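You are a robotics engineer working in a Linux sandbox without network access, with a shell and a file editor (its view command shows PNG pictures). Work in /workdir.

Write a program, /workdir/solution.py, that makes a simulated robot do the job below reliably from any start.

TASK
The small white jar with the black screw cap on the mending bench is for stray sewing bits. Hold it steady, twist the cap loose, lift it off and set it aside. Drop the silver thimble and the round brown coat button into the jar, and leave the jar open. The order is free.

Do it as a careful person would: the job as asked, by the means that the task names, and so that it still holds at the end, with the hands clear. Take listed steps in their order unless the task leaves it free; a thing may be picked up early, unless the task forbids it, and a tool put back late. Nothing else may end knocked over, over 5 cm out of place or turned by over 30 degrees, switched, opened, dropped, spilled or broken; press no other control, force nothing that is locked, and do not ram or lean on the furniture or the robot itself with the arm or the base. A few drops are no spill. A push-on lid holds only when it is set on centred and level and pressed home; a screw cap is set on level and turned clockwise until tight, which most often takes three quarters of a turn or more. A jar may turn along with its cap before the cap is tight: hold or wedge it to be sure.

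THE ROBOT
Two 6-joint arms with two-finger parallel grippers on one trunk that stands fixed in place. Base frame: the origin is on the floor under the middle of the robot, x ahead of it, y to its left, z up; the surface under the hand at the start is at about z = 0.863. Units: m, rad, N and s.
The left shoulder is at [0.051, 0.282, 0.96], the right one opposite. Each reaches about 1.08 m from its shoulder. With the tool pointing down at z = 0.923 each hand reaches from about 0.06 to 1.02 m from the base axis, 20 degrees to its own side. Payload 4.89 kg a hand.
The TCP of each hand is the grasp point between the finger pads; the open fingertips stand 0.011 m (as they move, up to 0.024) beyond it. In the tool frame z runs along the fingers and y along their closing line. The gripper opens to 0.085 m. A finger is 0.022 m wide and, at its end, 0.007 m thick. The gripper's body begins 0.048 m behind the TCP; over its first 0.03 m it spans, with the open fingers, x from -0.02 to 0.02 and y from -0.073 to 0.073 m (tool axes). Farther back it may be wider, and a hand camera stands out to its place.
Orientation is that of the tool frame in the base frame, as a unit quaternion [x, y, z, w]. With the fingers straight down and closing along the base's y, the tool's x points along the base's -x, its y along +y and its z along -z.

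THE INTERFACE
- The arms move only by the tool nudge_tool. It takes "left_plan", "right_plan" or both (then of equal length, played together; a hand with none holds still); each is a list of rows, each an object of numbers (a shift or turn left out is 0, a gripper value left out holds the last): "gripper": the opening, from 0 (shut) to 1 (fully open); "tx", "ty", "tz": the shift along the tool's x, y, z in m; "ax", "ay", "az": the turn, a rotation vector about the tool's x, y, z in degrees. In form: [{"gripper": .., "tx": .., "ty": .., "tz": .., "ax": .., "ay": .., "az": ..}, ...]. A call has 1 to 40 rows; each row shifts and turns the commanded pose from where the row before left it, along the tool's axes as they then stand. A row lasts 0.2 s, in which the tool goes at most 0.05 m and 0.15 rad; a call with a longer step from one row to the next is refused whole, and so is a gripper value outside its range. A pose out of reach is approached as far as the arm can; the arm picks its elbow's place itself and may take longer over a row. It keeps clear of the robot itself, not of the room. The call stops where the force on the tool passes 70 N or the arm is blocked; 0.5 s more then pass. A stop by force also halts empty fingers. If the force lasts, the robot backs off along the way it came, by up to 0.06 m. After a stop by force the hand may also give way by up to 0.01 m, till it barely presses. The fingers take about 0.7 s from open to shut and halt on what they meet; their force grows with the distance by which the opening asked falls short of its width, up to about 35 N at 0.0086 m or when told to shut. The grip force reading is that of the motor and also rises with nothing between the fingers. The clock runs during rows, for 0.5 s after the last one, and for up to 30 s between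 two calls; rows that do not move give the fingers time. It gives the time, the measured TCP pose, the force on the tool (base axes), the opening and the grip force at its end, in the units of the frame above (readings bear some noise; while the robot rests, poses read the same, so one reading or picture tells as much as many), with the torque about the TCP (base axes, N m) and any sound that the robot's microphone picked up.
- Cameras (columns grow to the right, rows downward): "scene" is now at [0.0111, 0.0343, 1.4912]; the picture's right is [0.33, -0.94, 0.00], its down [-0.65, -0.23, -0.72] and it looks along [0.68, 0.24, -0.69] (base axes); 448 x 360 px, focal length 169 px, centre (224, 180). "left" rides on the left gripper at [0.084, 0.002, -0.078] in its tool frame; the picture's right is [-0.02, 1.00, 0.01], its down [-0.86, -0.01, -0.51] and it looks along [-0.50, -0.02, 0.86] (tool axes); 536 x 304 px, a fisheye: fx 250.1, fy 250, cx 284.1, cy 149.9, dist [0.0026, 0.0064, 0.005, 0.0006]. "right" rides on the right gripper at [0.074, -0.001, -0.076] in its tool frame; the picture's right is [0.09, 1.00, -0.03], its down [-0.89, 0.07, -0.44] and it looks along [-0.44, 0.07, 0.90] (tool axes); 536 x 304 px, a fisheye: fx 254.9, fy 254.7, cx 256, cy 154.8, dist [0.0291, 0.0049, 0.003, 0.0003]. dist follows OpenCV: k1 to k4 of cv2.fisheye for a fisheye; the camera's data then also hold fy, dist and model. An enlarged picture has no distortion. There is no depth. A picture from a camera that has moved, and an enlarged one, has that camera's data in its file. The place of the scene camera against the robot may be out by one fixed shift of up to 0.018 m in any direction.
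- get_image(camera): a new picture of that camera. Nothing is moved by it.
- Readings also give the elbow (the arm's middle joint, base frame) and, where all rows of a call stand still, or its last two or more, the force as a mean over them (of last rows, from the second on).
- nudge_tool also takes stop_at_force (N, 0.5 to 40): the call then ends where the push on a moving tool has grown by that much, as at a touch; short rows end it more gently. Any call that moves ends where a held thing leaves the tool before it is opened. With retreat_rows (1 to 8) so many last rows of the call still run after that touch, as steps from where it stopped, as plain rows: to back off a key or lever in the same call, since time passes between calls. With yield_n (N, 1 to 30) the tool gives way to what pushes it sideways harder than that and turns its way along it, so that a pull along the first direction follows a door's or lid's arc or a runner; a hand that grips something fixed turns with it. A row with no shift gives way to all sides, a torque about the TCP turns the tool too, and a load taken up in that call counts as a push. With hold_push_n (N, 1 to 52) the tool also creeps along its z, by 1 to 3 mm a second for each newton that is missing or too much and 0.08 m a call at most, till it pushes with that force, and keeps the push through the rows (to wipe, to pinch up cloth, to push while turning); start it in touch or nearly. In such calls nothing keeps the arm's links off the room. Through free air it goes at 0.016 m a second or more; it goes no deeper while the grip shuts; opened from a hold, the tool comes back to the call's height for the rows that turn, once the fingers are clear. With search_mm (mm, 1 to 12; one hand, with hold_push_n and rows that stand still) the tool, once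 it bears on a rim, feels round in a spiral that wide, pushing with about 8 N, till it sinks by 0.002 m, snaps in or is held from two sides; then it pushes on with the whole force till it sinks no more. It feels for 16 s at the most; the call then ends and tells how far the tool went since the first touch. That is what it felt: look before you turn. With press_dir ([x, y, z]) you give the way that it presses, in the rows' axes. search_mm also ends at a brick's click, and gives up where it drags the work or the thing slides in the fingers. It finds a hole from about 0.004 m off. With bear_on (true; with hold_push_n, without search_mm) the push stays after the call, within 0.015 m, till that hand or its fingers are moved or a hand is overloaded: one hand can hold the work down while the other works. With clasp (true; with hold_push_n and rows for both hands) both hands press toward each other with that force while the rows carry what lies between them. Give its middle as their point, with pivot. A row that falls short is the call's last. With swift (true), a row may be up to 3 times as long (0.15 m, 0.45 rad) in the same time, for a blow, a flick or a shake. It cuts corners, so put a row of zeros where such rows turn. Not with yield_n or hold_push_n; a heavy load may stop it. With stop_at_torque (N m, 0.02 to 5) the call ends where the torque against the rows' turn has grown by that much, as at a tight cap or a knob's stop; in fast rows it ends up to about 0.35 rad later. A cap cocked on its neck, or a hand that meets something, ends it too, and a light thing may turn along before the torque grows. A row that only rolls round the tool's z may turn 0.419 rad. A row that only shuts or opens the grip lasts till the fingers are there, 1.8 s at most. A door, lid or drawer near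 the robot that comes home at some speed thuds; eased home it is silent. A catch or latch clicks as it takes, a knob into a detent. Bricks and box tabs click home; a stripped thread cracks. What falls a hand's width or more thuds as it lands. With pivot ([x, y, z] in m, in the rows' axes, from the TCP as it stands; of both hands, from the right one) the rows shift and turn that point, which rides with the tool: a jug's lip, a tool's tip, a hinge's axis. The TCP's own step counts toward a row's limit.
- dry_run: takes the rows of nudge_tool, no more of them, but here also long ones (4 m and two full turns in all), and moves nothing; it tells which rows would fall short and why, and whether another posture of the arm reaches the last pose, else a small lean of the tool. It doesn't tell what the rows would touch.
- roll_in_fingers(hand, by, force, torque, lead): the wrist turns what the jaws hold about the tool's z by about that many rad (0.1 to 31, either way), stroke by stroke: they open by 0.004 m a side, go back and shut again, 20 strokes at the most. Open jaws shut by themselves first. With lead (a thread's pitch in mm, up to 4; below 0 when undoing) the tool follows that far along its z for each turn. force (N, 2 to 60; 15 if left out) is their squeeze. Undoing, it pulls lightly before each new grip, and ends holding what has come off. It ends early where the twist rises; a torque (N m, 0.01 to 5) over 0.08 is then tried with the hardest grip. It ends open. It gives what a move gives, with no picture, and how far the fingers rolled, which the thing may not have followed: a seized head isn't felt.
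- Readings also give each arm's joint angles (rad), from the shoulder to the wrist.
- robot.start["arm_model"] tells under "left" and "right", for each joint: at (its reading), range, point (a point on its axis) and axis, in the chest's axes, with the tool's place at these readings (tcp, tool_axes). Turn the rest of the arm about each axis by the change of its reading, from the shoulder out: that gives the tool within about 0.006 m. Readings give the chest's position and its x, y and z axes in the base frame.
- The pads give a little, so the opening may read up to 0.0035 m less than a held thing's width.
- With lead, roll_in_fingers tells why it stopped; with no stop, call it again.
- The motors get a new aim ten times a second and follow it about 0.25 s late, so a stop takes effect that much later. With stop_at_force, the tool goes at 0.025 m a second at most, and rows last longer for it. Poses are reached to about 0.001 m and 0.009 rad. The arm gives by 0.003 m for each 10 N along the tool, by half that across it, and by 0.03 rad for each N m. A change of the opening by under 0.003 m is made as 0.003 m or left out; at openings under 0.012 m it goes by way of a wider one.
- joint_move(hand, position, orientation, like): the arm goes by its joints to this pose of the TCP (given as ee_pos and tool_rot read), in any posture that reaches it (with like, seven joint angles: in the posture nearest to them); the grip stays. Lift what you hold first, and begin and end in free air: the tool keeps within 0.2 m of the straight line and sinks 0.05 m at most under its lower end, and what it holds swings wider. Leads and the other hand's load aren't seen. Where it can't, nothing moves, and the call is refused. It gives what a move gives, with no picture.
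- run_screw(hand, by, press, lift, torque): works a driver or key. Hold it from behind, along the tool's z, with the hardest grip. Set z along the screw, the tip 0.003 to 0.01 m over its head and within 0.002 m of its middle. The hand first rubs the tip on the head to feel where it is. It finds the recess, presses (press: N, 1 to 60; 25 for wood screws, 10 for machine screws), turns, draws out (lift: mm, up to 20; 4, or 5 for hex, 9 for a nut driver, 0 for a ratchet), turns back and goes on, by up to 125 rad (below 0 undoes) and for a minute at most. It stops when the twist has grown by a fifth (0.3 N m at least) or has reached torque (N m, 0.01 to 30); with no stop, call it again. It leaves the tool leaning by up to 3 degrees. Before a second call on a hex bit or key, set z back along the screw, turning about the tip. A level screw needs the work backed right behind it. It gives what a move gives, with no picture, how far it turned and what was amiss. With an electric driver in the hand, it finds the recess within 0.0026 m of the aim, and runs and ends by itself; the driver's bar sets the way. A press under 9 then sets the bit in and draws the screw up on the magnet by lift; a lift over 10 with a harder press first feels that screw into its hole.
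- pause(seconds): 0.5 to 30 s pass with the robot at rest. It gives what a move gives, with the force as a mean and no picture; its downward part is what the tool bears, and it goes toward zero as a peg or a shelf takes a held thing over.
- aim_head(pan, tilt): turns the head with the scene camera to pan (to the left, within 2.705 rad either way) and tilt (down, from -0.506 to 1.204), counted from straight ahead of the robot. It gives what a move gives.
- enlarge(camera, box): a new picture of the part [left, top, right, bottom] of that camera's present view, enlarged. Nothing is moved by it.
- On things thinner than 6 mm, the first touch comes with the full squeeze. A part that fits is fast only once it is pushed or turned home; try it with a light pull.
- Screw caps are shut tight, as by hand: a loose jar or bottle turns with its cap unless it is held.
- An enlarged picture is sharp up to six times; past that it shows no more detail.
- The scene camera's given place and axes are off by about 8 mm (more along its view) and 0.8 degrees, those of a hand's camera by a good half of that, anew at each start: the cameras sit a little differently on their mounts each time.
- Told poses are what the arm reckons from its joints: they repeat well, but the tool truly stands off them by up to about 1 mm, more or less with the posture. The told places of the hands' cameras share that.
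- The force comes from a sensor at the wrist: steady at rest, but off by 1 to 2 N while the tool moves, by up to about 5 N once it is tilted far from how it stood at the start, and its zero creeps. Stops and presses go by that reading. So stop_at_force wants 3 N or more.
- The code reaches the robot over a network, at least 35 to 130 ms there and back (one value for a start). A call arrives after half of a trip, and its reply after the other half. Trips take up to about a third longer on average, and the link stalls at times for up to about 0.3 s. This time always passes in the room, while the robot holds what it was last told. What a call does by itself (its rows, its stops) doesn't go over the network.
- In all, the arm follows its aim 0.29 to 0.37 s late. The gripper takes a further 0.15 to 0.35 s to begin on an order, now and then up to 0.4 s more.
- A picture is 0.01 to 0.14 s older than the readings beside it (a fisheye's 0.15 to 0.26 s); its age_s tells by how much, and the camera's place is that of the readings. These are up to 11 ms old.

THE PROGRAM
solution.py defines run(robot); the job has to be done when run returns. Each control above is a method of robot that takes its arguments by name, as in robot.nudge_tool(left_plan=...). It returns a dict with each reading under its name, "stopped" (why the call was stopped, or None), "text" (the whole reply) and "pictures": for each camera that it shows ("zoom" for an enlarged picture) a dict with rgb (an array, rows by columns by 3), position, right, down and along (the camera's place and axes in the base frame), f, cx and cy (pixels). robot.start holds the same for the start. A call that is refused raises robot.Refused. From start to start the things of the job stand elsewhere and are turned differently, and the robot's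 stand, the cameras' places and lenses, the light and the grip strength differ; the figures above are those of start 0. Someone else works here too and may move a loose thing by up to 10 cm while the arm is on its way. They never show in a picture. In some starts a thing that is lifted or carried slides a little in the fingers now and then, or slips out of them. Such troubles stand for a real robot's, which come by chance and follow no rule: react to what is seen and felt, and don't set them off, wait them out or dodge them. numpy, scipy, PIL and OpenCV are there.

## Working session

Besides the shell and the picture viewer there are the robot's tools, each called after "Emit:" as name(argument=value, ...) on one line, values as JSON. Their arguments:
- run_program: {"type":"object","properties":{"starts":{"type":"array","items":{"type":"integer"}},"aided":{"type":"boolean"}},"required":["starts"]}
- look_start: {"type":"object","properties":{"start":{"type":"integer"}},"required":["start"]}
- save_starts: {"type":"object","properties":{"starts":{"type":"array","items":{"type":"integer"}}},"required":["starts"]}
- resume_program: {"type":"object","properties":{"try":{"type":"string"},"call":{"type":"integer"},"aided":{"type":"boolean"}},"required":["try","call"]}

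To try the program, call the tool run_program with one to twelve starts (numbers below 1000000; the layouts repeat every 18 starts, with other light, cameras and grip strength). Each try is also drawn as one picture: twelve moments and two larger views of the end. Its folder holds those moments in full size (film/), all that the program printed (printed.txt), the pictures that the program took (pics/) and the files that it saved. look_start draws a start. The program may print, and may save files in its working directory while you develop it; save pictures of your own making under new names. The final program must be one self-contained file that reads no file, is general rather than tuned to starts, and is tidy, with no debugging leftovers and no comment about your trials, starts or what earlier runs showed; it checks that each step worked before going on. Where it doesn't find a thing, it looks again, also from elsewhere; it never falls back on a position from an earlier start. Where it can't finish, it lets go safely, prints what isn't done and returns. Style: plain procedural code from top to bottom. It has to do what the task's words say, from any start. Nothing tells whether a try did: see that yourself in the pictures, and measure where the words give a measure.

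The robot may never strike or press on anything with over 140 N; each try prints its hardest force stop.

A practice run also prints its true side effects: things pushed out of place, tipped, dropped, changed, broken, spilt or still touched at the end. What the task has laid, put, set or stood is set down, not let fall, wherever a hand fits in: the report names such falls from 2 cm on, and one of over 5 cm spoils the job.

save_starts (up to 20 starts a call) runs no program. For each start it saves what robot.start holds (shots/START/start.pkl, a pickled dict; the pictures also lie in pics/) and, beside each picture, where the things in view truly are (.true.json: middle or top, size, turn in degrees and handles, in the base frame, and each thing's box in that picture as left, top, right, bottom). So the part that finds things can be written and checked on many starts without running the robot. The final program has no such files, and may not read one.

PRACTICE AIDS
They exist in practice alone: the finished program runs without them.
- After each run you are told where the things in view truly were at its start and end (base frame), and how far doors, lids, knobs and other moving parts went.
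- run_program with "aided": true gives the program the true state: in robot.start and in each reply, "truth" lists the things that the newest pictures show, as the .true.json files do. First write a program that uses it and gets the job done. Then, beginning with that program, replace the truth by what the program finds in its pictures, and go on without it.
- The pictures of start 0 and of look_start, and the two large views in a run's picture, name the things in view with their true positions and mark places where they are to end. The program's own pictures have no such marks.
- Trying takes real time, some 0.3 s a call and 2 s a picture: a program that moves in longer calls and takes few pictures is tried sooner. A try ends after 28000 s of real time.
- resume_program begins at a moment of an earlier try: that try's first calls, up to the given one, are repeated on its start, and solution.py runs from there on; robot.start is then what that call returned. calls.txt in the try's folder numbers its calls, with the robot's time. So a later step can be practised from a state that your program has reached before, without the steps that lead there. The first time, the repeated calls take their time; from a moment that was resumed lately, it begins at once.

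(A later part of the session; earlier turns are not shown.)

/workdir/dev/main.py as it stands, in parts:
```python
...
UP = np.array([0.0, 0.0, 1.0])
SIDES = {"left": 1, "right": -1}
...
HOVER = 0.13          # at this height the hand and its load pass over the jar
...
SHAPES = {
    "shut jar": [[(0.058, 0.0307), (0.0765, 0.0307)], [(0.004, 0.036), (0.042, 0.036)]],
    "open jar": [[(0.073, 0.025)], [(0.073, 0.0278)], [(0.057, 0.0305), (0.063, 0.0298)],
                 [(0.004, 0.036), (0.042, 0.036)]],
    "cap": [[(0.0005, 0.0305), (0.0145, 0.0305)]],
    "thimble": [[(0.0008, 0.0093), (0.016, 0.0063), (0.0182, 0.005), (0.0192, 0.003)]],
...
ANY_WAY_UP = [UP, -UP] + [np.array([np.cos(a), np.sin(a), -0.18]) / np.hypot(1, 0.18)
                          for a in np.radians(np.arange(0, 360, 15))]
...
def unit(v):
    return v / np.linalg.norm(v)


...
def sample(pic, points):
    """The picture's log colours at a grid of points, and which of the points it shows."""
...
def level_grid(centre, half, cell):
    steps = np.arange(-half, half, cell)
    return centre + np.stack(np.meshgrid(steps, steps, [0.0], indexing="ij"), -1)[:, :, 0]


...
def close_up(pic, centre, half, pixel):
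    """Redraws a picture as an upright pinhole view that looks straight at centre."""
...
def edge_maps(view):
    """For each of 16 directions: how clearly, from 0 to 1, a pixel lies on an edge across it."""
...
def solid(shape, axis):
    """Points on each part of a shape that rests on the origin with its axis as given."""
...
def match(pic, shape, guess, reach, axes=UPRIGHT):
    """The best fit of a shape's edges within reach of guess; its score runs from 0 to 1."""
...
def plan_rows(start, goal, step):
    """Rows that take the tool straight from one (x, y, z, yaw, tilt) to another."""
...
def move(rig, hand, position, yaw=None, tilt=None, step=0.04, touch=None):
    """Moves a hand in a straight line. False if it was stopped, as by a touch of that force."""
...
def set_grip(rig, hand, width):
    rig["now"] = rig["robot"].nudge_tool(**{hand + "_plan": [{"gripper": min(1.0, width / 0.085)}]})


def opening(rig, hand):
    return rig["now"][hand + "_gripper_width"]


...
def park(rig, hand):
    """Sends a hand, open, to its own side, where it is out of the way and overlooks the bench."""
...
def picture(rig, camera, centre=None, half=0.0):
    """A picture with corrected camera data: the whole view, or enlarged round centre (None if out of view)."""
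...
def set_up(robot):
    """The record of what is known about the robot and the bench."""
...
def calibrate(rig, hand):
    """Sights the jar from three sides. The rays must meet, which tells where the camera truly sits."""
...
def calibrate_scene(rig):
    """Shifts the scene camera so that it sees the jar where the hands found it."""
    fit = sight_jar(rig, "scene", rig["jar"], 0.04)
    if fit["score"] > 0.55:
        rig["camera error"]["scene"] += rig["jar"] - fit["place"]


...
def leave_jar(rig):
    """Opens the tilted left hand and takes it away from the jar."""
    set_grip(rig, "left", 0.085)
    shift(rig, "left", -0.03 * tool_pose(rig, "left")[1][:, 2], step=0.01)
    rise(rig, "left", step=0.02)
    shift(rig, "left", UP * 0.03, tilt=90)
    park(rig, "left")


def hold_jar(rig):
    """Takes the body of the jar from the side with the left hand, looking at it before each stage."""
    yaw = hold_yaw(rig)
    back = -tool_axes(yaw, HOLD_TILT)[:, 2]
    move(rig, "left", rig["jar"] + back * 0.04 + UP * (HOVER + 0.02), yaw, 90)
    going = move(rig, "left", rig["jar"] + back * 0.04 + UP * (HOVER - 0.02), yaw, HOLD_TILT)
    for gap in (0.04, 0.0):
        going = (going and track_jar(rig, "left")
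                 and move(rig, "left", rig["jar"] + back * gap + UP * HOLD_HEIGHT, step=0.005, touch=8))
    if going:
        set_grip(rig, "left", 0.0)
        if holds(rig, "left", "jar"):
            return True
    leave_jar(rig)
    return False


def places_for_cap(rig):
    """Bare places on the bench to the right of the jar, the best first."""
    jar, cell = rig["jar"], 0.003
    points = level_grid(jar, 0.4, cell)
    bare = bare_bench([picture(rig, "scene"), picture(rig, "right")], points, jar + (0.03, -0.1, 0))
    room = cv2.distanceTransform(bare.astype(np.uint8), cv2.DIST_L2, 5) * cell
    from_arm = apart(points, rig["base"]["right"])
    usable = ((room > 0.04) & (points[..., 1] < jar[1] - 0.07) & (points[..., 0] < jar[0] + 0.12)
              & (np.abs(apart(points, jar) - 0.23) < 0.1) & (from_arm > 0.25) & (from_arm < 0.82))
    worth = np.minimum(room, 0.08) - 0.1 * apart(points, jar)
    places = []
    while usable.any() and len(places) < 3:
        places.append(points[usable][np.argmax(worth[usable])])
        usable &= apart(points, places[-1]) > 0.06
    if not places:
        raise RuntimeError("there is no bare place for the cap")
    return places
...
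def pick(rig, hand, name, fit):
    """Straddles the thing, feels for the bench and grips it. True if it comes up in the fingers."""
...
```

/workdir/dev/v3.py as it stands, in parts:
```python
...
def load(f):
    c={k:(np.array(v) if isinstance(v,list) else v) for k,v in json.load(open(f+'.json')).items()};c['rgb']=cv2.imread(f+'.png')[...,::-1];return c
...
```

View /workdir/runs/010_start4/film.png

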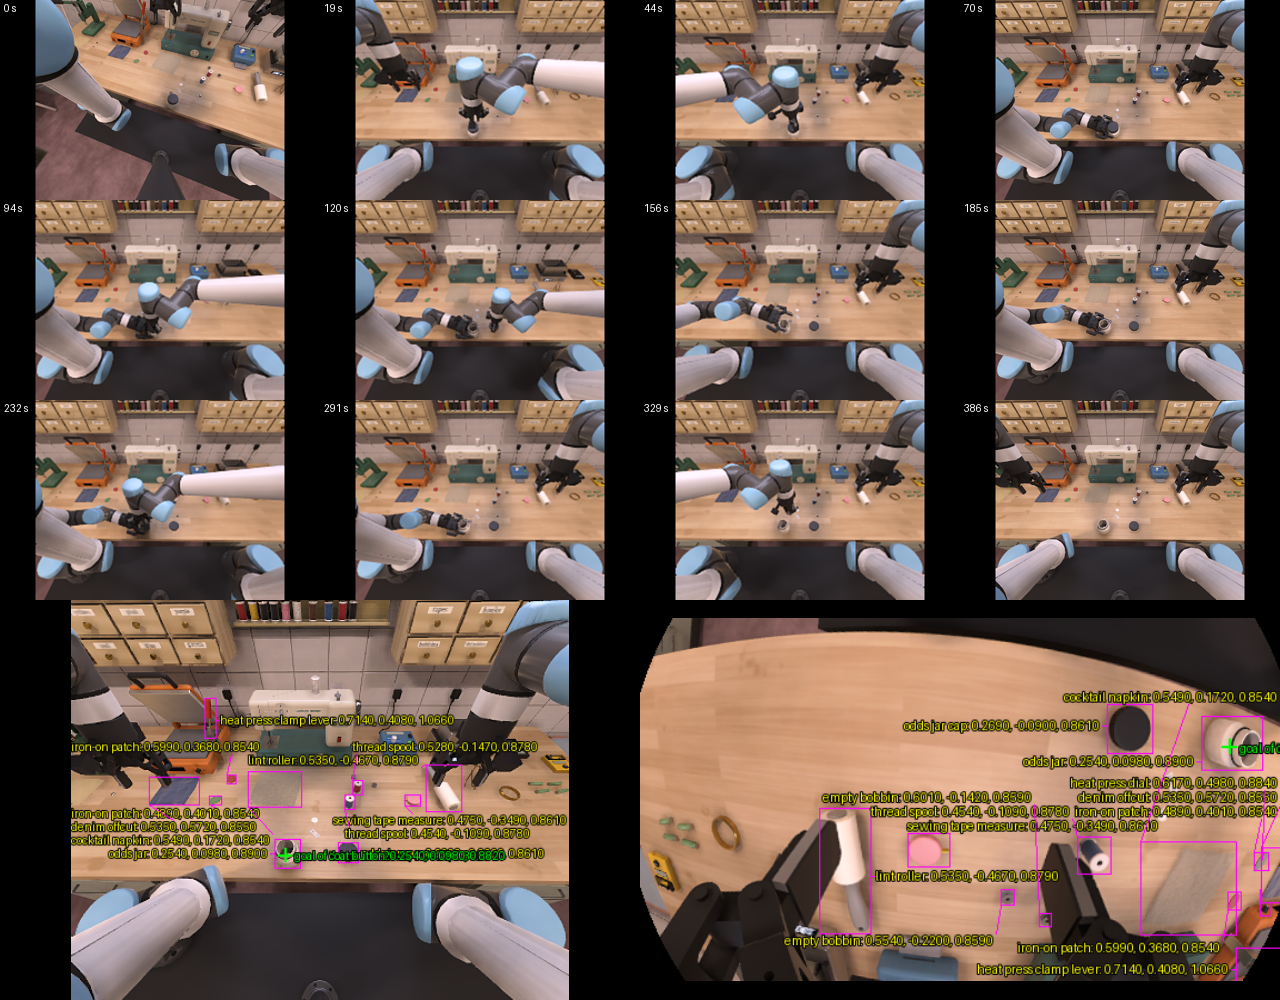

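```bash
cd /workdir && grep -v "^ *$" runs/010_start6/printed.txt | grep -A22 "> look_closely  right thimble" | grep -v " match " | cut -c1-190 | head -24; echo; grep -v "^ *$" runs/010_start4/printed.txt | grep -B4 -A3 "0.253, 0.092" | cut -c1-190 | head
cat > dev/e5.py <<'EOF'

def run(robot):
    rig = set_up(robot)
    for h in SIDES: park(rig, h)
    def dr(hand, goals):
        way = [rig["aim"][hand], *goals]
        rows = [row for a, b in zip(way, way[1:]) for row in plan_rows(a, b, 0.2)]
        return robot.dry_run(**{hand + "_plan": rows[:40]})["text"].replace("\n", " | ")[:420]
    p = np.array([0.264, 0.353, 0.863])
    for yaw, tilt in ((180, 90), (135, 90), (225, 90), (90,90), (270,90), (180, 85), (180, 80), (180, 70)):
        for h in (0.13, 0.025):
            print("left", yaw, tilt, h, dr("left", [np.r_[p + UP * h, yaw, tilt]]))
    print("right", dr("right", [np.r_[p + UP * 0.13, 180, 90]]))
    move(rig, "left", (0.3, 0.7, 1.2), 180, 90)
    for q in ((0.264, 0.353), (0.2, 0.42), (0.25, 0.44)):
      for yaw in (180, 250):
        p = np.array([*q, 0.863])
        print("right", q, yaw, dr("right", [np.r_[p + UP * 0.13, yaw, 90], np.r_[p + UP * 0.025, yaw, 90]]))
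    print(" " * 3000)
EOF
cat dev/main.py dev/e5.py > solution.py
```

```text
  > look_closely  right thimble [ 0.4499 -0.1191  0.8685] list1
    184 move  right [ 0.4499 -0.1191  0.9985] 215 90 -> True p[0.4495, -0.1191, 0.9983] F[-0.8, -0.3, -1.0] Tz0.03 w0.0852 
    184 recognise  thimble [ 0.4499 -0.1191  0.8685] 0.0250 list1 -> fit(thimble 0.75 [ 0.452  -0.1216  0.8685]) 
  184 look_closely  right thimble [ 0.4499 -0.1191  0.8685] list1 -> fit(thimble 0.75 [ 0.452  -0.1216  0.8685]) 
  > pick  right thimble fit(thimble 0.75 [ 0.452  -0.1216  0.8685])
    184 plan_pick  right fit(thimble 0.75 [ 0.452  -0.1216  0.8685]) -> (array([ 0.452 , -0.1216,  0.8685]), 180) 
    187 move  right [ 0.452  -0.1216  0.9985] 180 -> True p[0.451, -0.1212, 0.9984] F[0.0, 0.1, -0.4] Tz0.02 w0.0852 
    188 set_grip  right 0.0360 -> None p[0.4509, -0.1212, 0.9985] F[0.0, 0.0, -0.5] Tz0.03 w0.036 
TRUE thimble ([0.505, -0.068, 0.878], 0) -3.0
    193 move  right [ 0.452  -0.1216  0.8974] 0.0050 5 -> True p[0.4515, -0.1214, 0.897] F[0.0, 0.3, 0.3] Tz0.04 w0.036 
    196 move  right [ 0.452  -0.1216  0.8834] 0.0010 4 -> False p[0.4513, -0.1221, 0.8919] F[-0.4, 0.4, 0.0] Tz0.04 w0.036 ["stopped in row 9 (right hand): the force on the tool changed by a
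    197 move  right [ 0.452  -0.1216  0.8979] -> True p[0.4515, -0.1222, 0.8979] F[0.1, 0.4, -0.8] Tz0.01 w0.036 
    198 set_grip  right 0.0000 -> None p[0.4515, -0.1222, 0.8979] F[0.0, 0.4, -0.8] Tz0.01 w0.0 
    200 set_grip  right 0.0360 -> None p[0.4515, -0.1222, 0.8979] F[0.1, 0.4, -0.6] Tz0.02 w0.036 
  200 pick  right thimble fit(thimble 0.75 [ 0.452  -0.1216  0.8685]) -> False 
  > find_jar 
    200 move  left [0.3735 0.32   1.1485] -> True p[0.3726, 0.3203, 1.1484] F[-0.3, -0.5, 0.2] Tz0.01 w0.0852 
    200 move  left (np.float64(0.373545092696745), 0.32, np.float64(1.1485)) 180 80 -> True p[0.3726, 0.3203, 1.1484] F[-0.3, -0.5, 0.2] Tz0.01 w0.0852 
    202 move  right [ 0.452  -0.1216  0.9985] -> True p[0.4514, -0.1215, 0.9981] F[0.2, -0.3, -1.0] Tz0.01 w0.036 
    205 move  right (np.float64(0.373545092696745), np.float64(-0.41207984858484326), np.float64(1.1485)) 180 80 -> True p[0.3736, -0.4121, 1.1484] F[-0.5, 0.3, -1.1] Tz0.02 w0.036 
--
  > look_closely  right thimble [ 0.5085 -0.0682  0.8685] list26
    211 move  right [ 0.5085 -0.0682  0.9985] 180 90 -> True p[0.5079, -0.0679, 0.9979] F[-0.2, -0.3, -0.7] Tz0.02 w0.0848 
    211 recognise  thimble [ 0.5085 -0.0682  0.8685] 0.0250 list26 -> fit(thimble 0.76 [ 0.5072 -0.0673  0.8685]) 

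145 find_jar  -> fit(shut jar 0.57 [0.2324 0.0244 0.8526]) 
> open_jar 
  > hold_jar 
    152 move  left [0.2428 0.0616 1.013 ] 254.2996 90 -> True p[0.2427, 0.0605, 1.013] F[0.2, 0.4, 0.1] Tz0.01 w0.0853 
TRUE odds jar ([0.253, 0.092, 0.89], 0) 164.0
    156 move  left [0.2428 0.0616 0.973 ] 254.2996 15 -> True p[0.243, 0.0606, 0.9729] F[-1.2, -1.8, 0.5] Tz0.09 w0.0853 
      156 match  shut jar [0.2324 0.0244 0.8526] 0.0120 -> fit(shut jar 0.15 [0.2346 0.0231 0.8526]) 
      156 match  open jar [0.2324 0.0244 0.8526] 0.0120 -> fit(open jar 0.13 [0.2302 0.0112 0.8526]) 
--
    245 set_grip  right 0.0000 -> None p[0.2525, 0.0935, 0.9405] F[-2.8, 2.9, 2.4] Tz-0.03 w0.0549 
```

Emit:
resume_program(try="010_start0", call=1, aided=true)

```text
start 0: the program crashed; ended at 1 s after 0 calls; force stops 0; side effects: none; picture: runs/011_start0/film.png
truly, at the start (base frame, m): odds jar middle [0.396, 0.011, 0.9], turned -174.0 degrees; thimble middle [0.606, -0.027, 0.873], turned -161.0 degrees; coat button middle [0.264, 0.353, 0.865], turned 66.0 degrees; thread tension dial middle [0.75, 0.173, 1.098], turned to 90.0 degrees (shut 0.0, open 180.0); odds jar cap middle [0.396, 0.011, 0.932], turned -174.0 degrees; heat press clamp lever middle [0.733, 0.446, 1.076], turned to 100.0 degrees (shut 0.0, open 100.0); presser foot lever middle [0.795, 0.294, 1.026], slid to 0.0002 (shut 0.0, open 0.015); cocktail napkin middle [0.592, 0.194, 0.864], its own corners [[0.499, 0.283, 0.864], [0.503, 0.106, 0.864], [0.68, 0.108, 0.864], [0.676, 0.285, 0.864]], 100% lying open; shuttle cover middle [0.711, 0.247, 0.904], turned to -0.0 degrees (shut 0.0, open 80.0); thread spool middle [0.512, -0.109, 0.888], turned -137.0 degrees; thread spool middle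 [0.838, 0.058, 1.158], turned -175.0 degrees; size tab middle [0.496, -0.045, 0.864], turned -120.0 degrees; iron-on patch middle [0.608, 0.417, 0.864], turned -161.0 degrees; iron-on patch middle [0.521, 0.486, 0.864], turned 160.0 degrees; coat button middle [0.577, 0.034, 0.865], turned -175.0 degrees; thread spool middle [0.548, -0.233, 0.888], turned -132.0 degrees
truly, at the end (base frame, m): odds jar middle [0.396, 0.011, 0.9], turned -174.0 degrees; thimble middle [0.606, -0.027, 0.873], turned -161.0 degrees; coat button middle [0.264, 0.353, 0.865], turned 66.0 degrees; thread tension dial middle [0.75, 0.173, 1.098], turned to 90.0 degrees (shut 0.0, open 180.0); odds jar cap middle [0.396, 0.011, 0.932], turned -174.0 degrees; heat press clamp lever middle [0.733, 0.446, 1.076], turned to 100.0 degrees (shut 0.0, open 100.0); presser foot lever middle [0.795, 0.294, 1.026], slid to 0.0002 (shut 0.0, open 0.015); cocktail napkin middle [0.592, 0.194, 0.864], its own corners [[0.499, 0.283, 0.864], [0.503, 0.106, 0.864], [0.68, 0.108, 0.864], [0.676, 0.285, 0.864]], 100% lying open; shuttle cover middle [0.711, 0.247, 0.904], turned to -0.0 degrees (shut 0.0, open 80.0); thread spool middle [0.512, -0.109, 0.888], turned -137.0 degrees; thread spool middle [0.838, 0.058, 1.158], turned -175.0 degrees; size tab middle [0.496, -0.045, 0.864], turned -120.0 degrees; iron-on patch middle [0.608, 0.417, 0.864], turned -161.0 degrees; iron-on patch middle [0.521, 0.486, 0.864], turned 160.0 degrees; coat button middle [0.577, 0.034, 0.865], turned -175.0 degrees; thread spool middle [0.548, -0.233, 0.888], turned -132.0 degrees
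truly, parts that move: thread tension dial turns from 0 (shut) to 180 (open) degrees: 90 at the start, 90 to 90 on the way, 90 at the end; heat press clamp lever turns from 0 (shut) to 100 (open) degrees: 100 at the start, 100 to 100 on the way, 100 at the end; presser foot lever slides from 0 (shut) to 15 (open) mm: 0.2 at the start, 0.2 to 0.2 on the way, 0.2 at the end; shuttle cover turns from 0 (shut) to 80 (open) degrees: -0 at the start, -0 to -0 on the way, -0 at the end
Traceback (most recent call last):
  File "solution.py", line 752, in run
    rig = set_up(robot)
  File "solution.py", line 419, in set_up
    cam = robot.start["pictures"][hand]
          ~~~~~~~~~~~~~~~~~~~~~~~^^^^^^
KeyError: 'left'
```

```bash
cd /workdir && python - <<'EOF'
s=open('dev/e5.py').read()
s=s.replace('''    print(" " * 3000)
''','''    park(rig, "left")
    import pickle
    LOG = []
    T = {}
    def see(r):
        for t in r.get("truth") or []:
            if t["name"] in ("thimble", "odds jar"): T[t["name"]] = t
    see(robot.start)
    jar = np.array(T["odds jar"]["centre"]); jar[2] -= 0.0362
    rig["jar"] = jar; rig["bench"] = jar[2]
    calibrate(rig, "right"); calibrate_scene(rig)
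    rng = np.random.default_rng(int(jar[0] * 1e4))
    for k in range(7):
        see(robot.get_image(camera="scene"))
        t = T["thimble"]; print(k, t)
        place = np.r_[t["centre"][:2], rig["bench"]]
        for cam in ("scene", "right"):
            LOG.append((cam, picture(rig, cam, place, 0.04), place, t))
        move(rig, "right", place + UP * HOVER, 180, 90)
        pic = picture(rig, "right", place, 0.05)
        LOG.append(("near", pic, place, t))
        fit = match(pic, "thimble", place, 0.02, ANY_WAY_UP)
        print({a: np.round(b, 3) for a, b in fit.items() if a in ("score", "place", "axis")})
        ok = pick(rig, "right", "thimble", fit)
        print("pick", ok, opening(rig, "right"))
        if ok:
            goal = jar + (rng.uniform(-0.03, 0.03), -0.2 + rng.uniform(-0.03, 0.03), 0)
            tilt = (20, 60, 90, 45, 90, 30, 70)[k]
            move(rig, "right", goal + UP * HOVER, rng.uniform(100, 140), tilt)
            move(rig, "right", goal + UP * 0.08)
            set_grip(rig, "right", 0.05)
            robot.pause(seconds=3)
        park(rig, "right")
    pickle.dump(LOG, open("lying.pkl", "wb"))
    print(" " * 3000)
''')
open('dev/e5.py','w').write(s)
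EOF
cat dev/main.py dev/e5.py > solution.py
```

```text
(no output)
```

Emit:
run_program(starts=[0,3], aided=true)

```text
start 0: the program ran to its end; ended at 275 s after 185 calls; force stops 0; side effects: none; picture: runs/012_start0/film.png
truly, at the start (base frame, m): odds jar middle [0.396, 0.011, 0.9], turned -174.0 degrees; thimble middle [0.606, -0.027, 0.873], turned -161.0 degrees; coat button middle [0.264, 0.353, 0.865], turned 66.0 degrees; thread tension dial middle [0.75, 0.173, 1.098], turned to 90.0 degrees (shut 0.0, open 180.0); odds jar cap middle [0.396, 0.011, 0.932], turned -174.0 degrees; heat press clamp lever middle [0.733, 0.446, 1.076], turned to 100.0 degrees (shut 0.0, open 100.0); presser foot lever middle [0.795, 0.294, 1.026], slid to 0.0002 (shut 0.0, open 0.015); cocktail napkin middle [0.592, 0.194, 0.864], its own corners [[0.499, 0.283, 0.864], [0.503, 0.106, 0.864], [0.68, 0.108, 0.864], [0.676, 0.285, 0.864]], 100% lying open; shuttle cover middle [0.711, 0.247, 0.904], turned to -0.0 degrees (shut 0.0, open 80.0); thread spool middle [0.512, -0.109, 0.888], turned -137.0 degrees; thread spool middle [0.838, 0.058, 1.158], turned -175.0 degrees; size tab middle [0.496, -0.045, 0.864], turned -120.0 degrees; iron-on patch middle [0.608, 0.417, 0.864], turned -161.0 degrees; iron-on patch middle [0.521, 0.486, 0.864], turned 160.0 degrees; coat button middle [0.577, 0.034, 0.865], turned -175.0 degrees; thread spool middle [0.548, -0.233, 0.888], turned -132.0 degrees
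truly, at the end (base frame, m): odds jar middle [0.396, 0.011, 0.9], turned -174.0 degrees; thimble middle [0.394, -0.2, 0.871], turned 36.0 degrees; coat button middle [0.264, 0.353, 0.865], turned 66.0 degrees; thread spool middle [0.548, -0.233, 0.888], turned -132.0 degrees; sewing tape measure middle [0.592, -0.306, 0.87], turned 83.0 degrees; iron-on patch middle [0.521, 0.486, 0.864], turned 160.0 degrees; thread spool middle [0.512, -0.109, 0.888], turned -137.0 degrees; iron-on patch middle [0.608, 0.417, 0.864], turned -161.0 degrees; cocktail napkin middle [0.592, 0.194, 0.864], its own corners [[0.499, 0.283, 0.864], [0.503, 0.106, 0.864], [0.68, 0.108, 0.864], [0.676, 0.285, 0.864]], 100% lying open; heat press clamp lever middle [0.733, 0.446, 1.076], turned to 100.0 degrees (shut 0.0, open 100.0); lint roller middle [0.665, -0.427, 0.889], turned -168.0 degrees; odds jar cap middle [0.396, 0.011, 0.932], turned -174.0 degrees; thread tension dial middle [0.75, 0.173, 1.098], turned to 90.0 degrees (shut 0.0, open 180.0); empty bobbin middle [0.639, -0.211, 0.869], turned 153.0 degrees; heat press dial middle [0.627, 0.526, 0.894], turned to 0.0 degrees (shut 0.0, open 200.0); shuttle cover middle [0.711, 0.247, 0.904], turned to -0.0 degrees (shut 0.0, open 80.0)
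truly, parts that move: thread tension dial turns from 0 (shut) to 180 (open) degrees: 90 at the start, 90 to 90 on the way, 90 at the end; heat press clamp lever turns from 0 (shut) to 100 (open) degrees: 100 at the start, 100 to 100 on the way, 100 at the end; presser foot lever slides from 0 (shut) to 15 (open) mm: 0.2 at the start, 0.2 to 0.2 on the way, 0.2 at the end; shuttle cover turns from 0 (shut) to 80 (open) degrees: -0 at the start, -0 to -0 on the way, -0 at the end; heat press dial turns from 0 (shut) to 200 (open) degrees: 0 at the start, 0 to 0 on the way, 0 at the end; heat press switch turns from -10 (shut) to 10 (open) degrees: -10 at the start, -10 to -10 on the way, -10 at the end; stitch count dial turns from 0 (shut) to 90 (open) degrees: 0 at the start, 0 to 0 on the way, 0 at the end; sewing machine power switch turns from -10 (shut) to 10 (open) degrees: -10 at the start, -10 to -10 on the way, -10 at the end

start 3: the program ran to its end; ended at 273 s after 185 calls; force stops 0; side effects: thimble is still touched; thimble was dropped, not set down; picture: runs/012_start3/film.png
truly, at the start (base frame, m): odds jar middle [0.277, 0.038, 0.891], turned -178.0 degrees; thimble middle [0.372, -0.263, 0.864], turned -79.0 degrees; coat button middle [0.355, 0.365, 0.856], turned -130.0 degrees; heat press clamp lever middle [0.734, 0.439, 1.067], turned to 100.0 degrees (shut 0.0, open 100.0); thread spool middle [0.496, -0.099, 0.879], turned -177.0 degrees; bobbin winder middle [0.769, -0.037, 1.131], slid to 0.0 (shut 0.0, open 0.014); presser foot lever middle [0.787, 0.283, 1.017], slid to 0.0002 (shut 0.0, open 0.015); iron-on patch middle [0.564, 0.405, 0.855], turned 177.0 degrees; thread spool middle [0.531, -0.217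, 0.879], turned 145.0 degrees; iron-on patch middle [0.499, 0.455, 0.855], turned 159.0 degrees; needle bar middle [0.77, 0.243, 0.983], slid to -0.0 (shut 0.0, open 0.014); size tab middle [0.403, -0.081, 0.855], turned -136.0 degrees; empty bobbin middle [0.565, -0.105, 0.86], turned 130.0 degrees; sewing machine run switch middle [0.734, -0.05, 0.979], turned to -10.0 degrees (shut -10.0, open 10.0); heat press dial middle [0.633, 0.524, 0.885], turned to 0.0 degrees (shut 0.0, open 200.0); odds jar cap middle [0.277, 0.038, 0.923], turned -178.0 degrees
truly, at the end (base frame, m): odds jar middle [0.277, 0.038, 0.891], turned -178.0 degrees; thimble middle [0.085, -0.074, 0.148], turned 22.0 degrees; coat button middle [0.355, 0.365, 0.856], turned -130.0 degrees; iron-on patch middle [0.499, 0.455, 0.855], turned 159.0 degrees; sewing tape measure middle [0.517, -0.291, 0.862], turned 50.0 degrees; iron-on patch middle [0.564, 0.405, 0.855], turned 177.0 degrees; thread spool middle [0.531, -0.217, 0.879], turned 145.0 degrees; cocktail napkin middle [0.579, 0.195, 0.855], its own corners [[0.491, 0.289, 0.855], [0.485, 0.112, 0.855], [0.662, 0.104, 0.855], [0.668, 0.281, 0.855]], 100% lying open; heat press clamp lever middle [0.734, 0.439, 1.067], turned to 100.0 degrees (shut 0.0, open 100.0); lint roller middle [0.619, -0.391, 0.88], turned 172.0 degrees; odds jar cap middle [0.277, 0.038, 0.923], turned -178.0 degrees; size tab middle [0.403, -0.081, 0.855], turned -136.0 degrees; thread spool middle [0.496, -0.099, 0.879], turned -177.0 degrees; shuttle cover middle [0.701, 0.241, 0.895], turned to -0.0 degrees (shut 0.0, open 80.0); empty bobbin middle [0.591, -0.206, 0.86], turned -132.0 degrees; heat press dial middle [0.633, 0.524, 0.885], turned to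 0.0 degrees (shut 0.0, open 200.0)
truly, parts that move: heat press clamp lever turns from 0 (shut) to 100 (open) degrees: 100 at the start, 100 to 100 on the way, 100 at the end; bobbin winder slides from 0 (shut) to 14 (open) mm: 0 at the start, 0 to 0 on the way, 0 at the end; presser foot lever slides from 0 (shut) to 15 (open) mm: 0.2 at the start, 0.2 to 0.2 on the way, 0.2 at the end; needle bar slides from 0 (shut) to 14 (open) mm: -0 at the start, -0 to -0 on the way, -0 at the end; sewing machine run switch turns from -10 (shut) to 10 (open) degrees: -10 at the start, -10 to -10 on the way, -10 at the end; heat press dial turns from 0 (shut) to 200 (open) degrees: 0 at the start, 0 to 0 on the way, 0 at the end; sewing machine handwheel turns from 0 (shut) to 360 (open) degrees: 0 at the start, 0 to 0 on the way, 0 at the end; shuttle cover turns from 0 (shut) to 80 (open) degrees: -0 at the start, -0 to -0 on the way, -0 at the end
```

```bash
cd /workdir && grep -v "^ *$" runs/012_start0/printed.txt | cut -c1-330 ; grep -v "^ *$" runs/012_start3/printed.txt | tail -21 | cut -c1-200
```

```text
left 180 90 0.13 every row is in reach
left 180 90 0.025 left hand would fall short: row 2 (row 2: the arm would meet the robot's body; short by 0.005 m and 0.0 rad; no clear posture reaches the last pose from here; it does with the tool turned by [-0.192, 0.192, 0.0] rad about the base axes)
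left 135 90 0.13 every row is in reach
left 135 90 0.025 every row is in reach
left 225 90 0.13 every row is in reach
left 225 90 0.025 left hand would fall short: row 6 (row 6: the arm would meet the robot's body; short by 0.003 m and 0.0 rad; no clear posture reaches the last pose from here; it does with the tool turned by [-0.192, 0.192, 0.0] rad about the base axes)
left 90 90 0.13 every row is in reach
left 90 90 0.025 every row is in reach
left 270 90 0.13 every row is in reach
left 270 90 0.025 every row is in reach
left 180 85 0.13 every row is in reach
left 180 85 0.025 every row is in reach
left 180 80 0.13 every row is in reach
left 180 80 0.025 every row is in reach
left 180 70 0.13 every row is in reach
left 180 70 0.025 every row is in reach
right every row is in reach
right (0.264, 0.353) 180 right hand would fall short: row 4, 5 (row 4: the arm would meet the other arm; short by 0.106 m and 0.017 rad; no clear posture reaches the last pose from here)
right (0.264, 0.353) 250 right hand would fall short: row 8, 9, 10 (row 8: the arm would meet the other arm; short by 0.039 m and 0.07 rad; no clear posture reaches the last pose from here)
right (0.2, 0.42) 180 right hand would fall short: row 3, 4, 5 (row 3: the arm would meet the other arm; short by 0.053 m and 0.017 rad; no clear posture reaches the last pose from here)
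right (0.2, 0.42) 250 right hand would fall short: row 7, 8, 9, 10 (row 7: the arm would meet the other arm; short by 0.09 m and 0.14 rad; no clear posture reaches the last pose from here)
right (0.25, 0.44) 180 right hand would fall short: row 3, 4, 5 (row 3: the arm would meet the other arm; short by 0.005 m and 0.0 rad; no clear posture reaches the last pose from here)
right (0.25, 0.44) 250 right hand would fall short: row 7, 8, 9, 10 (row 7: the arm would meet the other arm; short by 0.041 m and 0.07 rad; no clear posture reaches the last pose from here)
0 {'name': 'thimble', 'centre': [0.606, -0.027, 0.873], 'size': [0.018, 0.018, 0.019], 'yaw': -161.0, 'tilt': 0, 'foot_top_z': [0.863, 0.882]}
{'score': np.float64(0.767), 'place': array([ 0.608, -0.026,  0.864]), 'axis': array([0., 0., 1.])}
pick True 0.0163
1 {'name': 'thimble', 'centre': [0.417, -0.198, 0.871], 'size': [0.018, 0.018, 0.019], 'yaw': -129.0, 'tilt': 98, 'foot_top_z': [0.858, 0.884]}
{'score': np.float64(0.66), 'place': array([ 0.413, -0.201,  0.864]), 'axis': array([-0.255,  0.951, -0.177])}
pick True 0.018
2 {'name': 'thimble', 'centre': [0.417, -0.217, 0.873], 'size': [0.018, 0.018, 0.019], 'yaw': 99.0, 'tilt': 0, 'foot_top_z': [0.863, 0.882]}
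{'score': np.float64(0.772), 'place': array([ 0.418, -0.217,  0.864]), 'axis': array([0., 0., 1.])}
pick True 0.016
3 {'name': 'thimble', 'centre': [0.424, -0.214, 0.871], 'size': [0.018, 0.018, 0.019], 'yaw': 58.0, 'tilt': 98, 'foot_top_z': [0.858, 0.884]}
{'score': np.float64(0.691), 'place': array([ 0.425, -0.213,  0.864]), 'axis': array([ 0.852, -0.492, -0.177])}
pick True 0.018
4 {'name': 'thimble', 'centre': [0.402, -0.231, 0.873], 'size': [0.018, 0.018, 0.019], 'yaw': 26.0, 'tilt': 0, 'foot_top_z': [0.863, 0.882]}
{'score': np.float64(0.703), 'place': array([ 0.403, -0.23 ,  0.864]), 'axis': array([0., 0., 1.])}
pick True 0.0163
5 {'name': 'thimble', 'centre': [0.452, -0.147, 0.871], 'size': [0.018, 0.018, 0.019], 'yaw': -71.0, 'tilt': 98, 'foot_top_z': [0.858, 0.884]}
{'score': np.float64(0.585), 'place': array([ 0.452, -0.146,  0.864]), 'axis': array([ 0.951,  0.255, -0.177])}
pick True 0.018
6 {'name': 'thimble', 'centre': [0.361, -0.208, 0.871], 'size': [0.018, 0.018, 0.019], 'yaw': 157.0, 'tilt': 98, 'foot_top_z': [0.857, 0.885]}
{'score': np.float64(0.654), 'place': array([ 0.36 , -0.207,  0.864]), 'axis': array([ 0.492,  0.852, -0.177])}
pick True 0.018
0 {'name': 'thimble', 'centre': [0.372, -0.263, 0.864], 'size': [0.019, 0.019, 0.02], 'yaw': -79.0, 'tilt': 0, 'foot_top_z': [0.854, 0.874]}
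{'score': np.float64(0.721), 'place': array([ 0.373, -0.263,  0.855]), 'axis': array([0., 0., 1.])}
pick True 0.0165
1 {'name': 'thimble', 'centre': [0.375, -0.333, 0.862], 'size': [0.019, 0.019, 0.02], 'yaw': -151.0, 'tilt': 98, 'foot_top_z': [0.85, 0.874]}
{'score': np.float64(0.634), 'place': array([ 0.376, -0.333,  0.855]), 'axis': array([-0.492,  0.852, -0.177])}
pick True 0.0185
2 {'name': 'thimble', 'centre': [0.308, -0.222, 0.862], 'size': [0.019, 0.019, 0.02], 'yaw': -151.0, 'tilt': 98, 'foot_top_z': [0.85, 0.874]}
{'score': np.float64(0.665), 'place': array([ 0.304, -0.225,  0.855]), 'axis': array([-0.255,  0.951, -0.177])}
pick True 0.0185
3 {'name': 'thimble', 'centre': [0.282, -0.175, 0.862], 'size': [0.019, 0.019, 0.02], 'yaw': -151.0, 'tilt': 98, 'foot_top_z': [0.849, 0.875]}
{'score': np.float64(0.683), 'place': array([ 0.277, -0.177,  0.855]), 'axis': array([-0.255,  0.951, -0.177])}
pick True 0.0185
4 {'name': 'thimble', 'centre': [0.289, -0.183, 0.864], 'size': [0.019, 0.019, 0.02], 'yaw': -167.0, 'tilt': 0, 'foot_top_z': [0.854, 0.874]}
{'score': np.float64(0.648), 'place': array([ 0.291, -0.182,  0.855]), 'axis': array([0., 0., 1.])}
pick True 0.0165
5 {'name': 'thimble', 'centre': [0.276, -0.188, 0.864], 'size': [0.019, 0.019, 0.02], 'yaw': 120.0, 'tilt': 180, 'foot_top_z': [0.854, 0.874]}
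{'score': np.float64(0.608), 'place': array([ 0.277, -0.187,  0.855]), 'axis': array([-0., -0., -1.])}
pick True 0.0182
6 {'name': 'thimble', 'centre': [0.263, -0.118, 0.862], 'size': [0.019, 0.019, 0.02], 'yaw': 31.0, 'tilt': 98, 'foot_top_z': [0.848, 0.876]}
{'score': np.float64(0.681), 'place': array([ 0.264, -0.118,  0.855]), 'axis': array([ 0.492, -0.852, -0.177])}
pick True 0.0182
```

```bash
cd /workdir && cat > dev/t2.py <<'EOF'
import pickle,glob,sys,numpy as np,cv2
sys.path.insert(0,'dev')
import main as M
tiles=[]
for d in sorted(glob.glob('runs/009*')+glob.glob('runs/010*')):
    for e in pickle.load(open(d+'/keep.pkl','rb')):
        if e[0]=='inside':
            _,pic,jar,T=e
            im,_=M.sample(pic,M.level_grid(jar+M.UP*0.005,0.045,0.0005))
            tiles.append(np.clip(np.exp(im)-15,0,255).astype(np.uint8)[:180,:180])
while len(tiles)%7: tiles.append(tiles[0]*0)
cv2.imwrite('dev/m1.png',np.vstack([np.hstack(tiles[i:i+7]) for i in range(0,len(tiles),7)])[...,::-1])
tiles=[]
for d in ('runs/012_start0','runs/012_start3'):
    for cam,pic,place,t in pickle.load(open(d+'/lying.pkl','rb')):
        if t['tilt']==0 or pic is None: continue
        f=M.match(pic,'thimble',place,0.012,M.ANY_WAY_UP)
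        u=M.match(pic,'thimble',place,0.012)
        r=[M.match(pic,o,f['place'],0.008)['score'] for o in ('button','bobbin')]
        print(cam,t['tilt'],'%.2f up %.2f'%(f['score'],u['score']),np.round(r,2),np.round((f['place']-place)[:2]*1000),round((np.degrees(np.arctan2(f['axis'][1],f['axis'][0]))-t['yaw']+90+180)%360-180))
        v=M.close_up(pic,place+M.UP*0.008,0.02,0.0003)
        tiles.append(np.clip(np.exp(v['image'])-15,0,255).astype(np.uint8))
while len(tiles)%9: tiles.append(tiles[0]*0)
cv2.imwrite('dev/m2.png',np.vstack([np.hstack(tiles[i:i+9]) for i in range(0,len(tiles),9)])[...,::-1])
EOF
python dev/t2.py
```

```text
scene 98 0.54 up 0.48 [0.38 0.37] [-1. -1.] 174
right 98 0.64 up 0.51 [0.38 0.4 ] [1. 1.] -21
near 98 0.66 up 0.46 [0.43 0.43] [-4. -3.] -36
scene 98 0.74 up 0.66 [0.36 0.35] [1. 3.] 2
right 98 0.67 up 0.46 [0.45 0.45] [-1. -1.] 2
near 98 0.69 up 0.45 [0.36 0.39] [1. 1.] 2
scene 98 0.68 up 0.45 [0.4  0.38] [1. 3.] 176
right 98 0.64 up 0.43 [0.38 0.39] [2. 1.] -169
near 98 0.58 up 0.55 [0.38 0.47] [0. 1.] 176
scene 98 0.56 up 0.41 [0.47 0.4 ] [-2.  5.] -7
right 98 0.61 up 0.45 [0.37 0.43] [0. 2.] -7
near 98 0.65 up 0.46 [0.42 0.44] [-1.  1.] -7
scene 98 0.51 up 0.51 [0.36 0.35] [  4. -17.] 1
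right 98 0.61 up 0.45 [0.48 0.47] [-5. -2.] -14
near 98 0.63 up 0.48 [0.47 0.48] [ 1. -0.] 1
scene 98 0.55 up 0.51 [0.4  0.38] [  4. -14.] 1
right 98 0.68 up 0.51 [0.45 0.45] [-0.  1.] 1
near 98 0.67 up 0.50 [0.49 0.52] [-4. -3.] -14
scene 98 0.57 up 0.49 [0.42 0.45] [-7. -9.] -14
right 98 0.62 up 0.47 [0.37 0.39] [-0.  1.] -14
near 98 0.68 up 0.47 [0.46 0.48] [-5. -2.] -14
scene 180 0.57 up 0.39 [0.33 0.5 ] [  0. -10.] 150
right 180 0.64 up 0.57 [0.34 0.55] [-0.  2.] 150
near 180 0.61 up 0.57 [0.35 0.52] [1. 1.] 150
scene 98 0.65 up 0.44 [0.38 0.42] [-1. -7.] -1
right 98 0.61 up 0.55 [0.48 0.43] [-3.  2.] 164
near 98 0.68 up 0.50 [0.46 0.5 ] [1. 0.] -1
```

View /workdir/dev/m1.png

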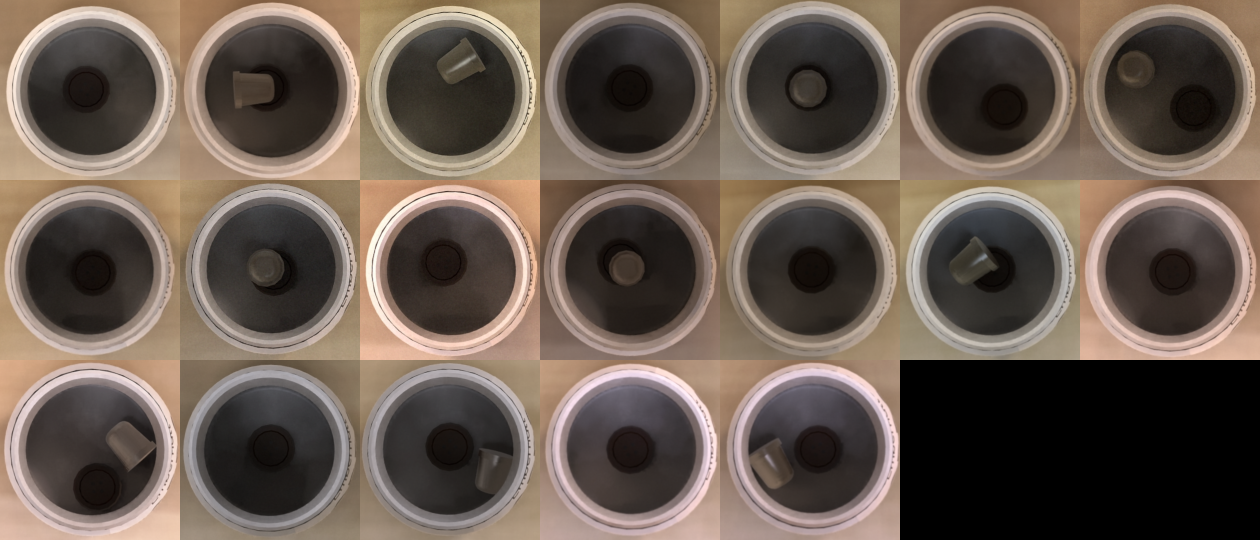

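View /workdir/dev/m2.png

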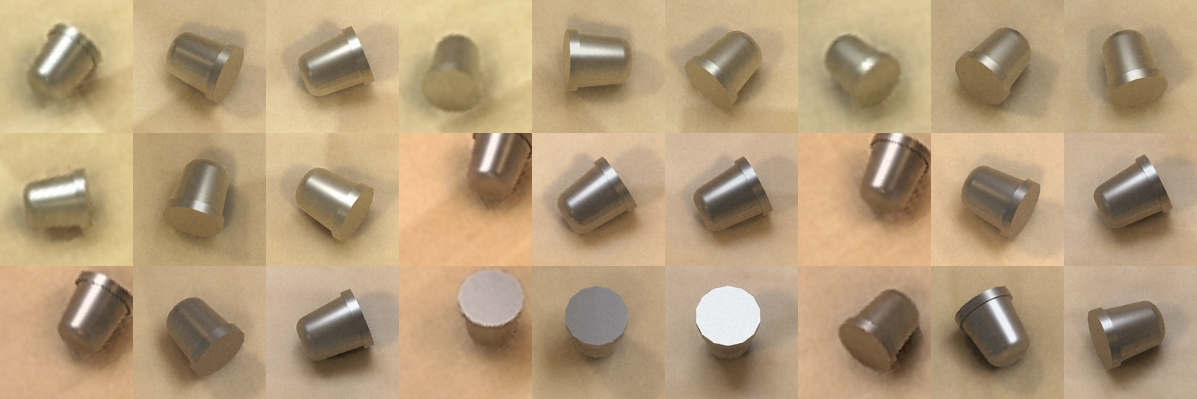

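```bash
cd /workdir && cat dev/t1.py | head -30; cat > dev/t3.py <<'EOF'
import pickle,glob,sys,numpy as np,cv2
sys.path.insert(0,'dev')
import main as M
UP=M.UP
data=[]
for d in ('runs/012_start0','runs/012_start3'):
    for cam,pic,place,t in pickle.load(open(d+'/lying.pkl','rb')):
        if pic is None or cam=='scene': continue
        a=np.radians(t['yaw']-90)
        ax=UP if t['tilt']==0 else -UP if t['tilt']==180 else M.unit(np.array([np.cos(a),np.sin(a),-0.14]))
        data.append((pic,place,ax))
o=M.outline
def outline(view,parts):
    if len(parts)==2 and np.linalg.norm(parts[0].mean(0)-view['position'])>np.linalg.norm(parts[1].mean(0)-view['position']): parts=parts[::-1]
    return o(view,parts)
M.outline=outline
def sc(p):
    r1,h2,r2,h3,r3,h4,r4,hf,rf=p
    M.SHAPES['thimble']=[[(hf,r1),(h2,r2),(h3,r3),(h4,r4)],[(0.0002,rf),(hf,rf)]]
    return np.array([M.match(pic,'thimble',place,0.005,[ax])['score'] for pic,place,ax in data])
p=np.array([8.3,15.5,6.6,18,5.5,19.2,3,2.7,9.3])/1000
best=sc(p).mean(); print(best)
for it in range(3):
  for i in range(8):
    for s in (0.0003,-0.0003):
        q=p.copy(); q[i]+=s; v=sc(q).mean()
        if v>best+0.001: best,p=v,q;break
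  print(best,(p*1000).round(1))
print(sc(p).round(2))
EOF
python dev/t3.py; ls runs/010_start0/film | head -20; nproc
```

```text
import sys,pickle;sys.path.insert(0,'dev')
from main import *
import lib0
print(np.abs(tool_axes(250,15)-lib0.frame(250,15)).max(),np.abs(tool_axes(180,90)-lib0.frame(180,90)).max())
print(measured_aim({'now':{'left_ee_pos':[0,0,0],'left_tool_rot':Rotation.from_matrix(tool_axes(250,110)).as_quat()}},'left'))
D=pickle.load(open('dev/D.pkl','rb'))
for w in(0,1):print(np.sort([darkness(x['pic'],x['m']['place']) for x in D if x['n']=='button' and x['white']==w and x['m']['score']>0.5]).round(2))
for name in('thimble','button'):
  for n in('thimble','button','bobbin'):
    print(name,'on',n,[(v,sum(bool(recognise(x['pic'],name,x['m']['place'],0.012,UPRIGHT)) for x in D if x['n']==n and (x['cam'] if x['cam']=='scene' else x['tag'])==v)) for v in('scene','far','near')])
0.57089016692979
0.5820784856166158 [ 8.3 15.8  6.9 18.3  5.5 19.5  3.   2.7  9.3]
0.5834243489163262 [ 8.3 16.1  6.9 18.3  5.5 19.5  3.   2.7  9.3]
0.5834243489163262 [ 8.3 16.1  6.9 18.3  5.5 19.5  3.   2.7  9.3]
[0.25 0.74 0.38 0.32 0.77 0.74 0.57 0.58 0.74 0.72 0.35 0.37 0.45 0.51
 0.74 0.72 0.57 0.59 0.62 0.55 0.63 0.51 0.73 0.68 0.66 0.67 0.56 0.59]
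00_0s.png
01_13s.png
02_33s.png
03_53s.png
04_71s.png
05_90s.png
06_115s.png
07_135s.png
08_152s.png
09_179s.png
10_198s.png
11_221s.png
2
```

```bash
cd /workdir && python - <<'EOF'
s=open('dev/t3.py').read()
s=s.replace("best=sc(p).mean(); print(best)","""sc(p)
AX=[UP,-UP]+[M.unit(np.array([np.cos(a),np.sin(a),-0.14])) for a in np.radians(np.arange(0,360,5))]
data=[(pic,f['place'],f['axis']) for pic,place,ax in data[1:] for f in [M.match(pic,'thimble',place,0.008,AX)]]
print([round(np.degrees(np.arctan2(a[1],a[0]))) if abs(a[2])<1 else a[2] for _,_,a in data])
best=sc(p).mean(); print(best)""")
open('dev/t3.py','w').write(s)
EOF
python dev/t3.py
```

```text
[np.float64(1.0), 120, 115, np.float64(1.0), np.float64(1.0), -35, -35, np.float64(1.0), np.float64(1.0), 25, np.float64(1.0), np.float64(-1.0), 65, np.float64(1.0), np.float64(1.0), 115, 115, 120, 115, 115, 110, np.float64(1.0), np.float64(1.0), np.float64(-1.0), np.float64(-1.0), -65, -65]
0.6254605717129178
0.6444944695190147 [ 8.3 15.8  6.9 18.3  5.8 19.5  3.   2.4  9.3]
0.6444944695190147 [ 8.3 15.8  6.9 18.3  5.8 19.5  3.   2.4  9.3]
0.6444944695190147 [ 8.3 15.8  6.9 18.3  5.8 19.5  3.   2.4  9.3]
[0.75 0.65 0.55 0.75 0.76 0.6  0.57 0.73 0.73 0.56 0.54 0.54 0.58 0.75
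 0.75 0.59 0.57 0.62 0.59 0.63 0.58 0.73 0.69 0.66 0.67 0.61 0.62]
```

```bash
cd /workdir && python - <<'EOF'
s=open('dev/t3.py').read()
s=s[:s.index("best=sc(p).mean()")]+'''
tiles=[]
for pic,place,ax in [data[i] for i in (2,6,10,12,16,26)]:
    f=M.match(pic,'thimble',place,0.005,[ax])
    v=M.close_up(pic,f['place']+UP*0.008,0.02,0.0004)
    im=np.clip(np.exp(v['image'])-15,0,255).astype(np.uint8)
    e=(np.max(M.edge_maps(v),0)*255).astype(np.uint8)
    pts=M.outline(v,[f['place']+q for q in M.solid('thimble',ax)])
    e=cv2.resize(np.dstack([e]*3),None,fx=2,fy=2,interpolation=0)
    for u,w,k in pts: cv2.circle(e,(2*u+1,2*w+1),1,(255,0,0),-1)
    tiles.append(np.vstack([cv2.resize(im,None,fx=2,fy=2),e]))
cv2.imwrite('dev/m2.png',np.hstack(tiles)[...,::-1])
'''
open('dev/t4.py','w').write(s)
EOF
python dev/t4.py >/dev/null
```

```text
(no output)
```

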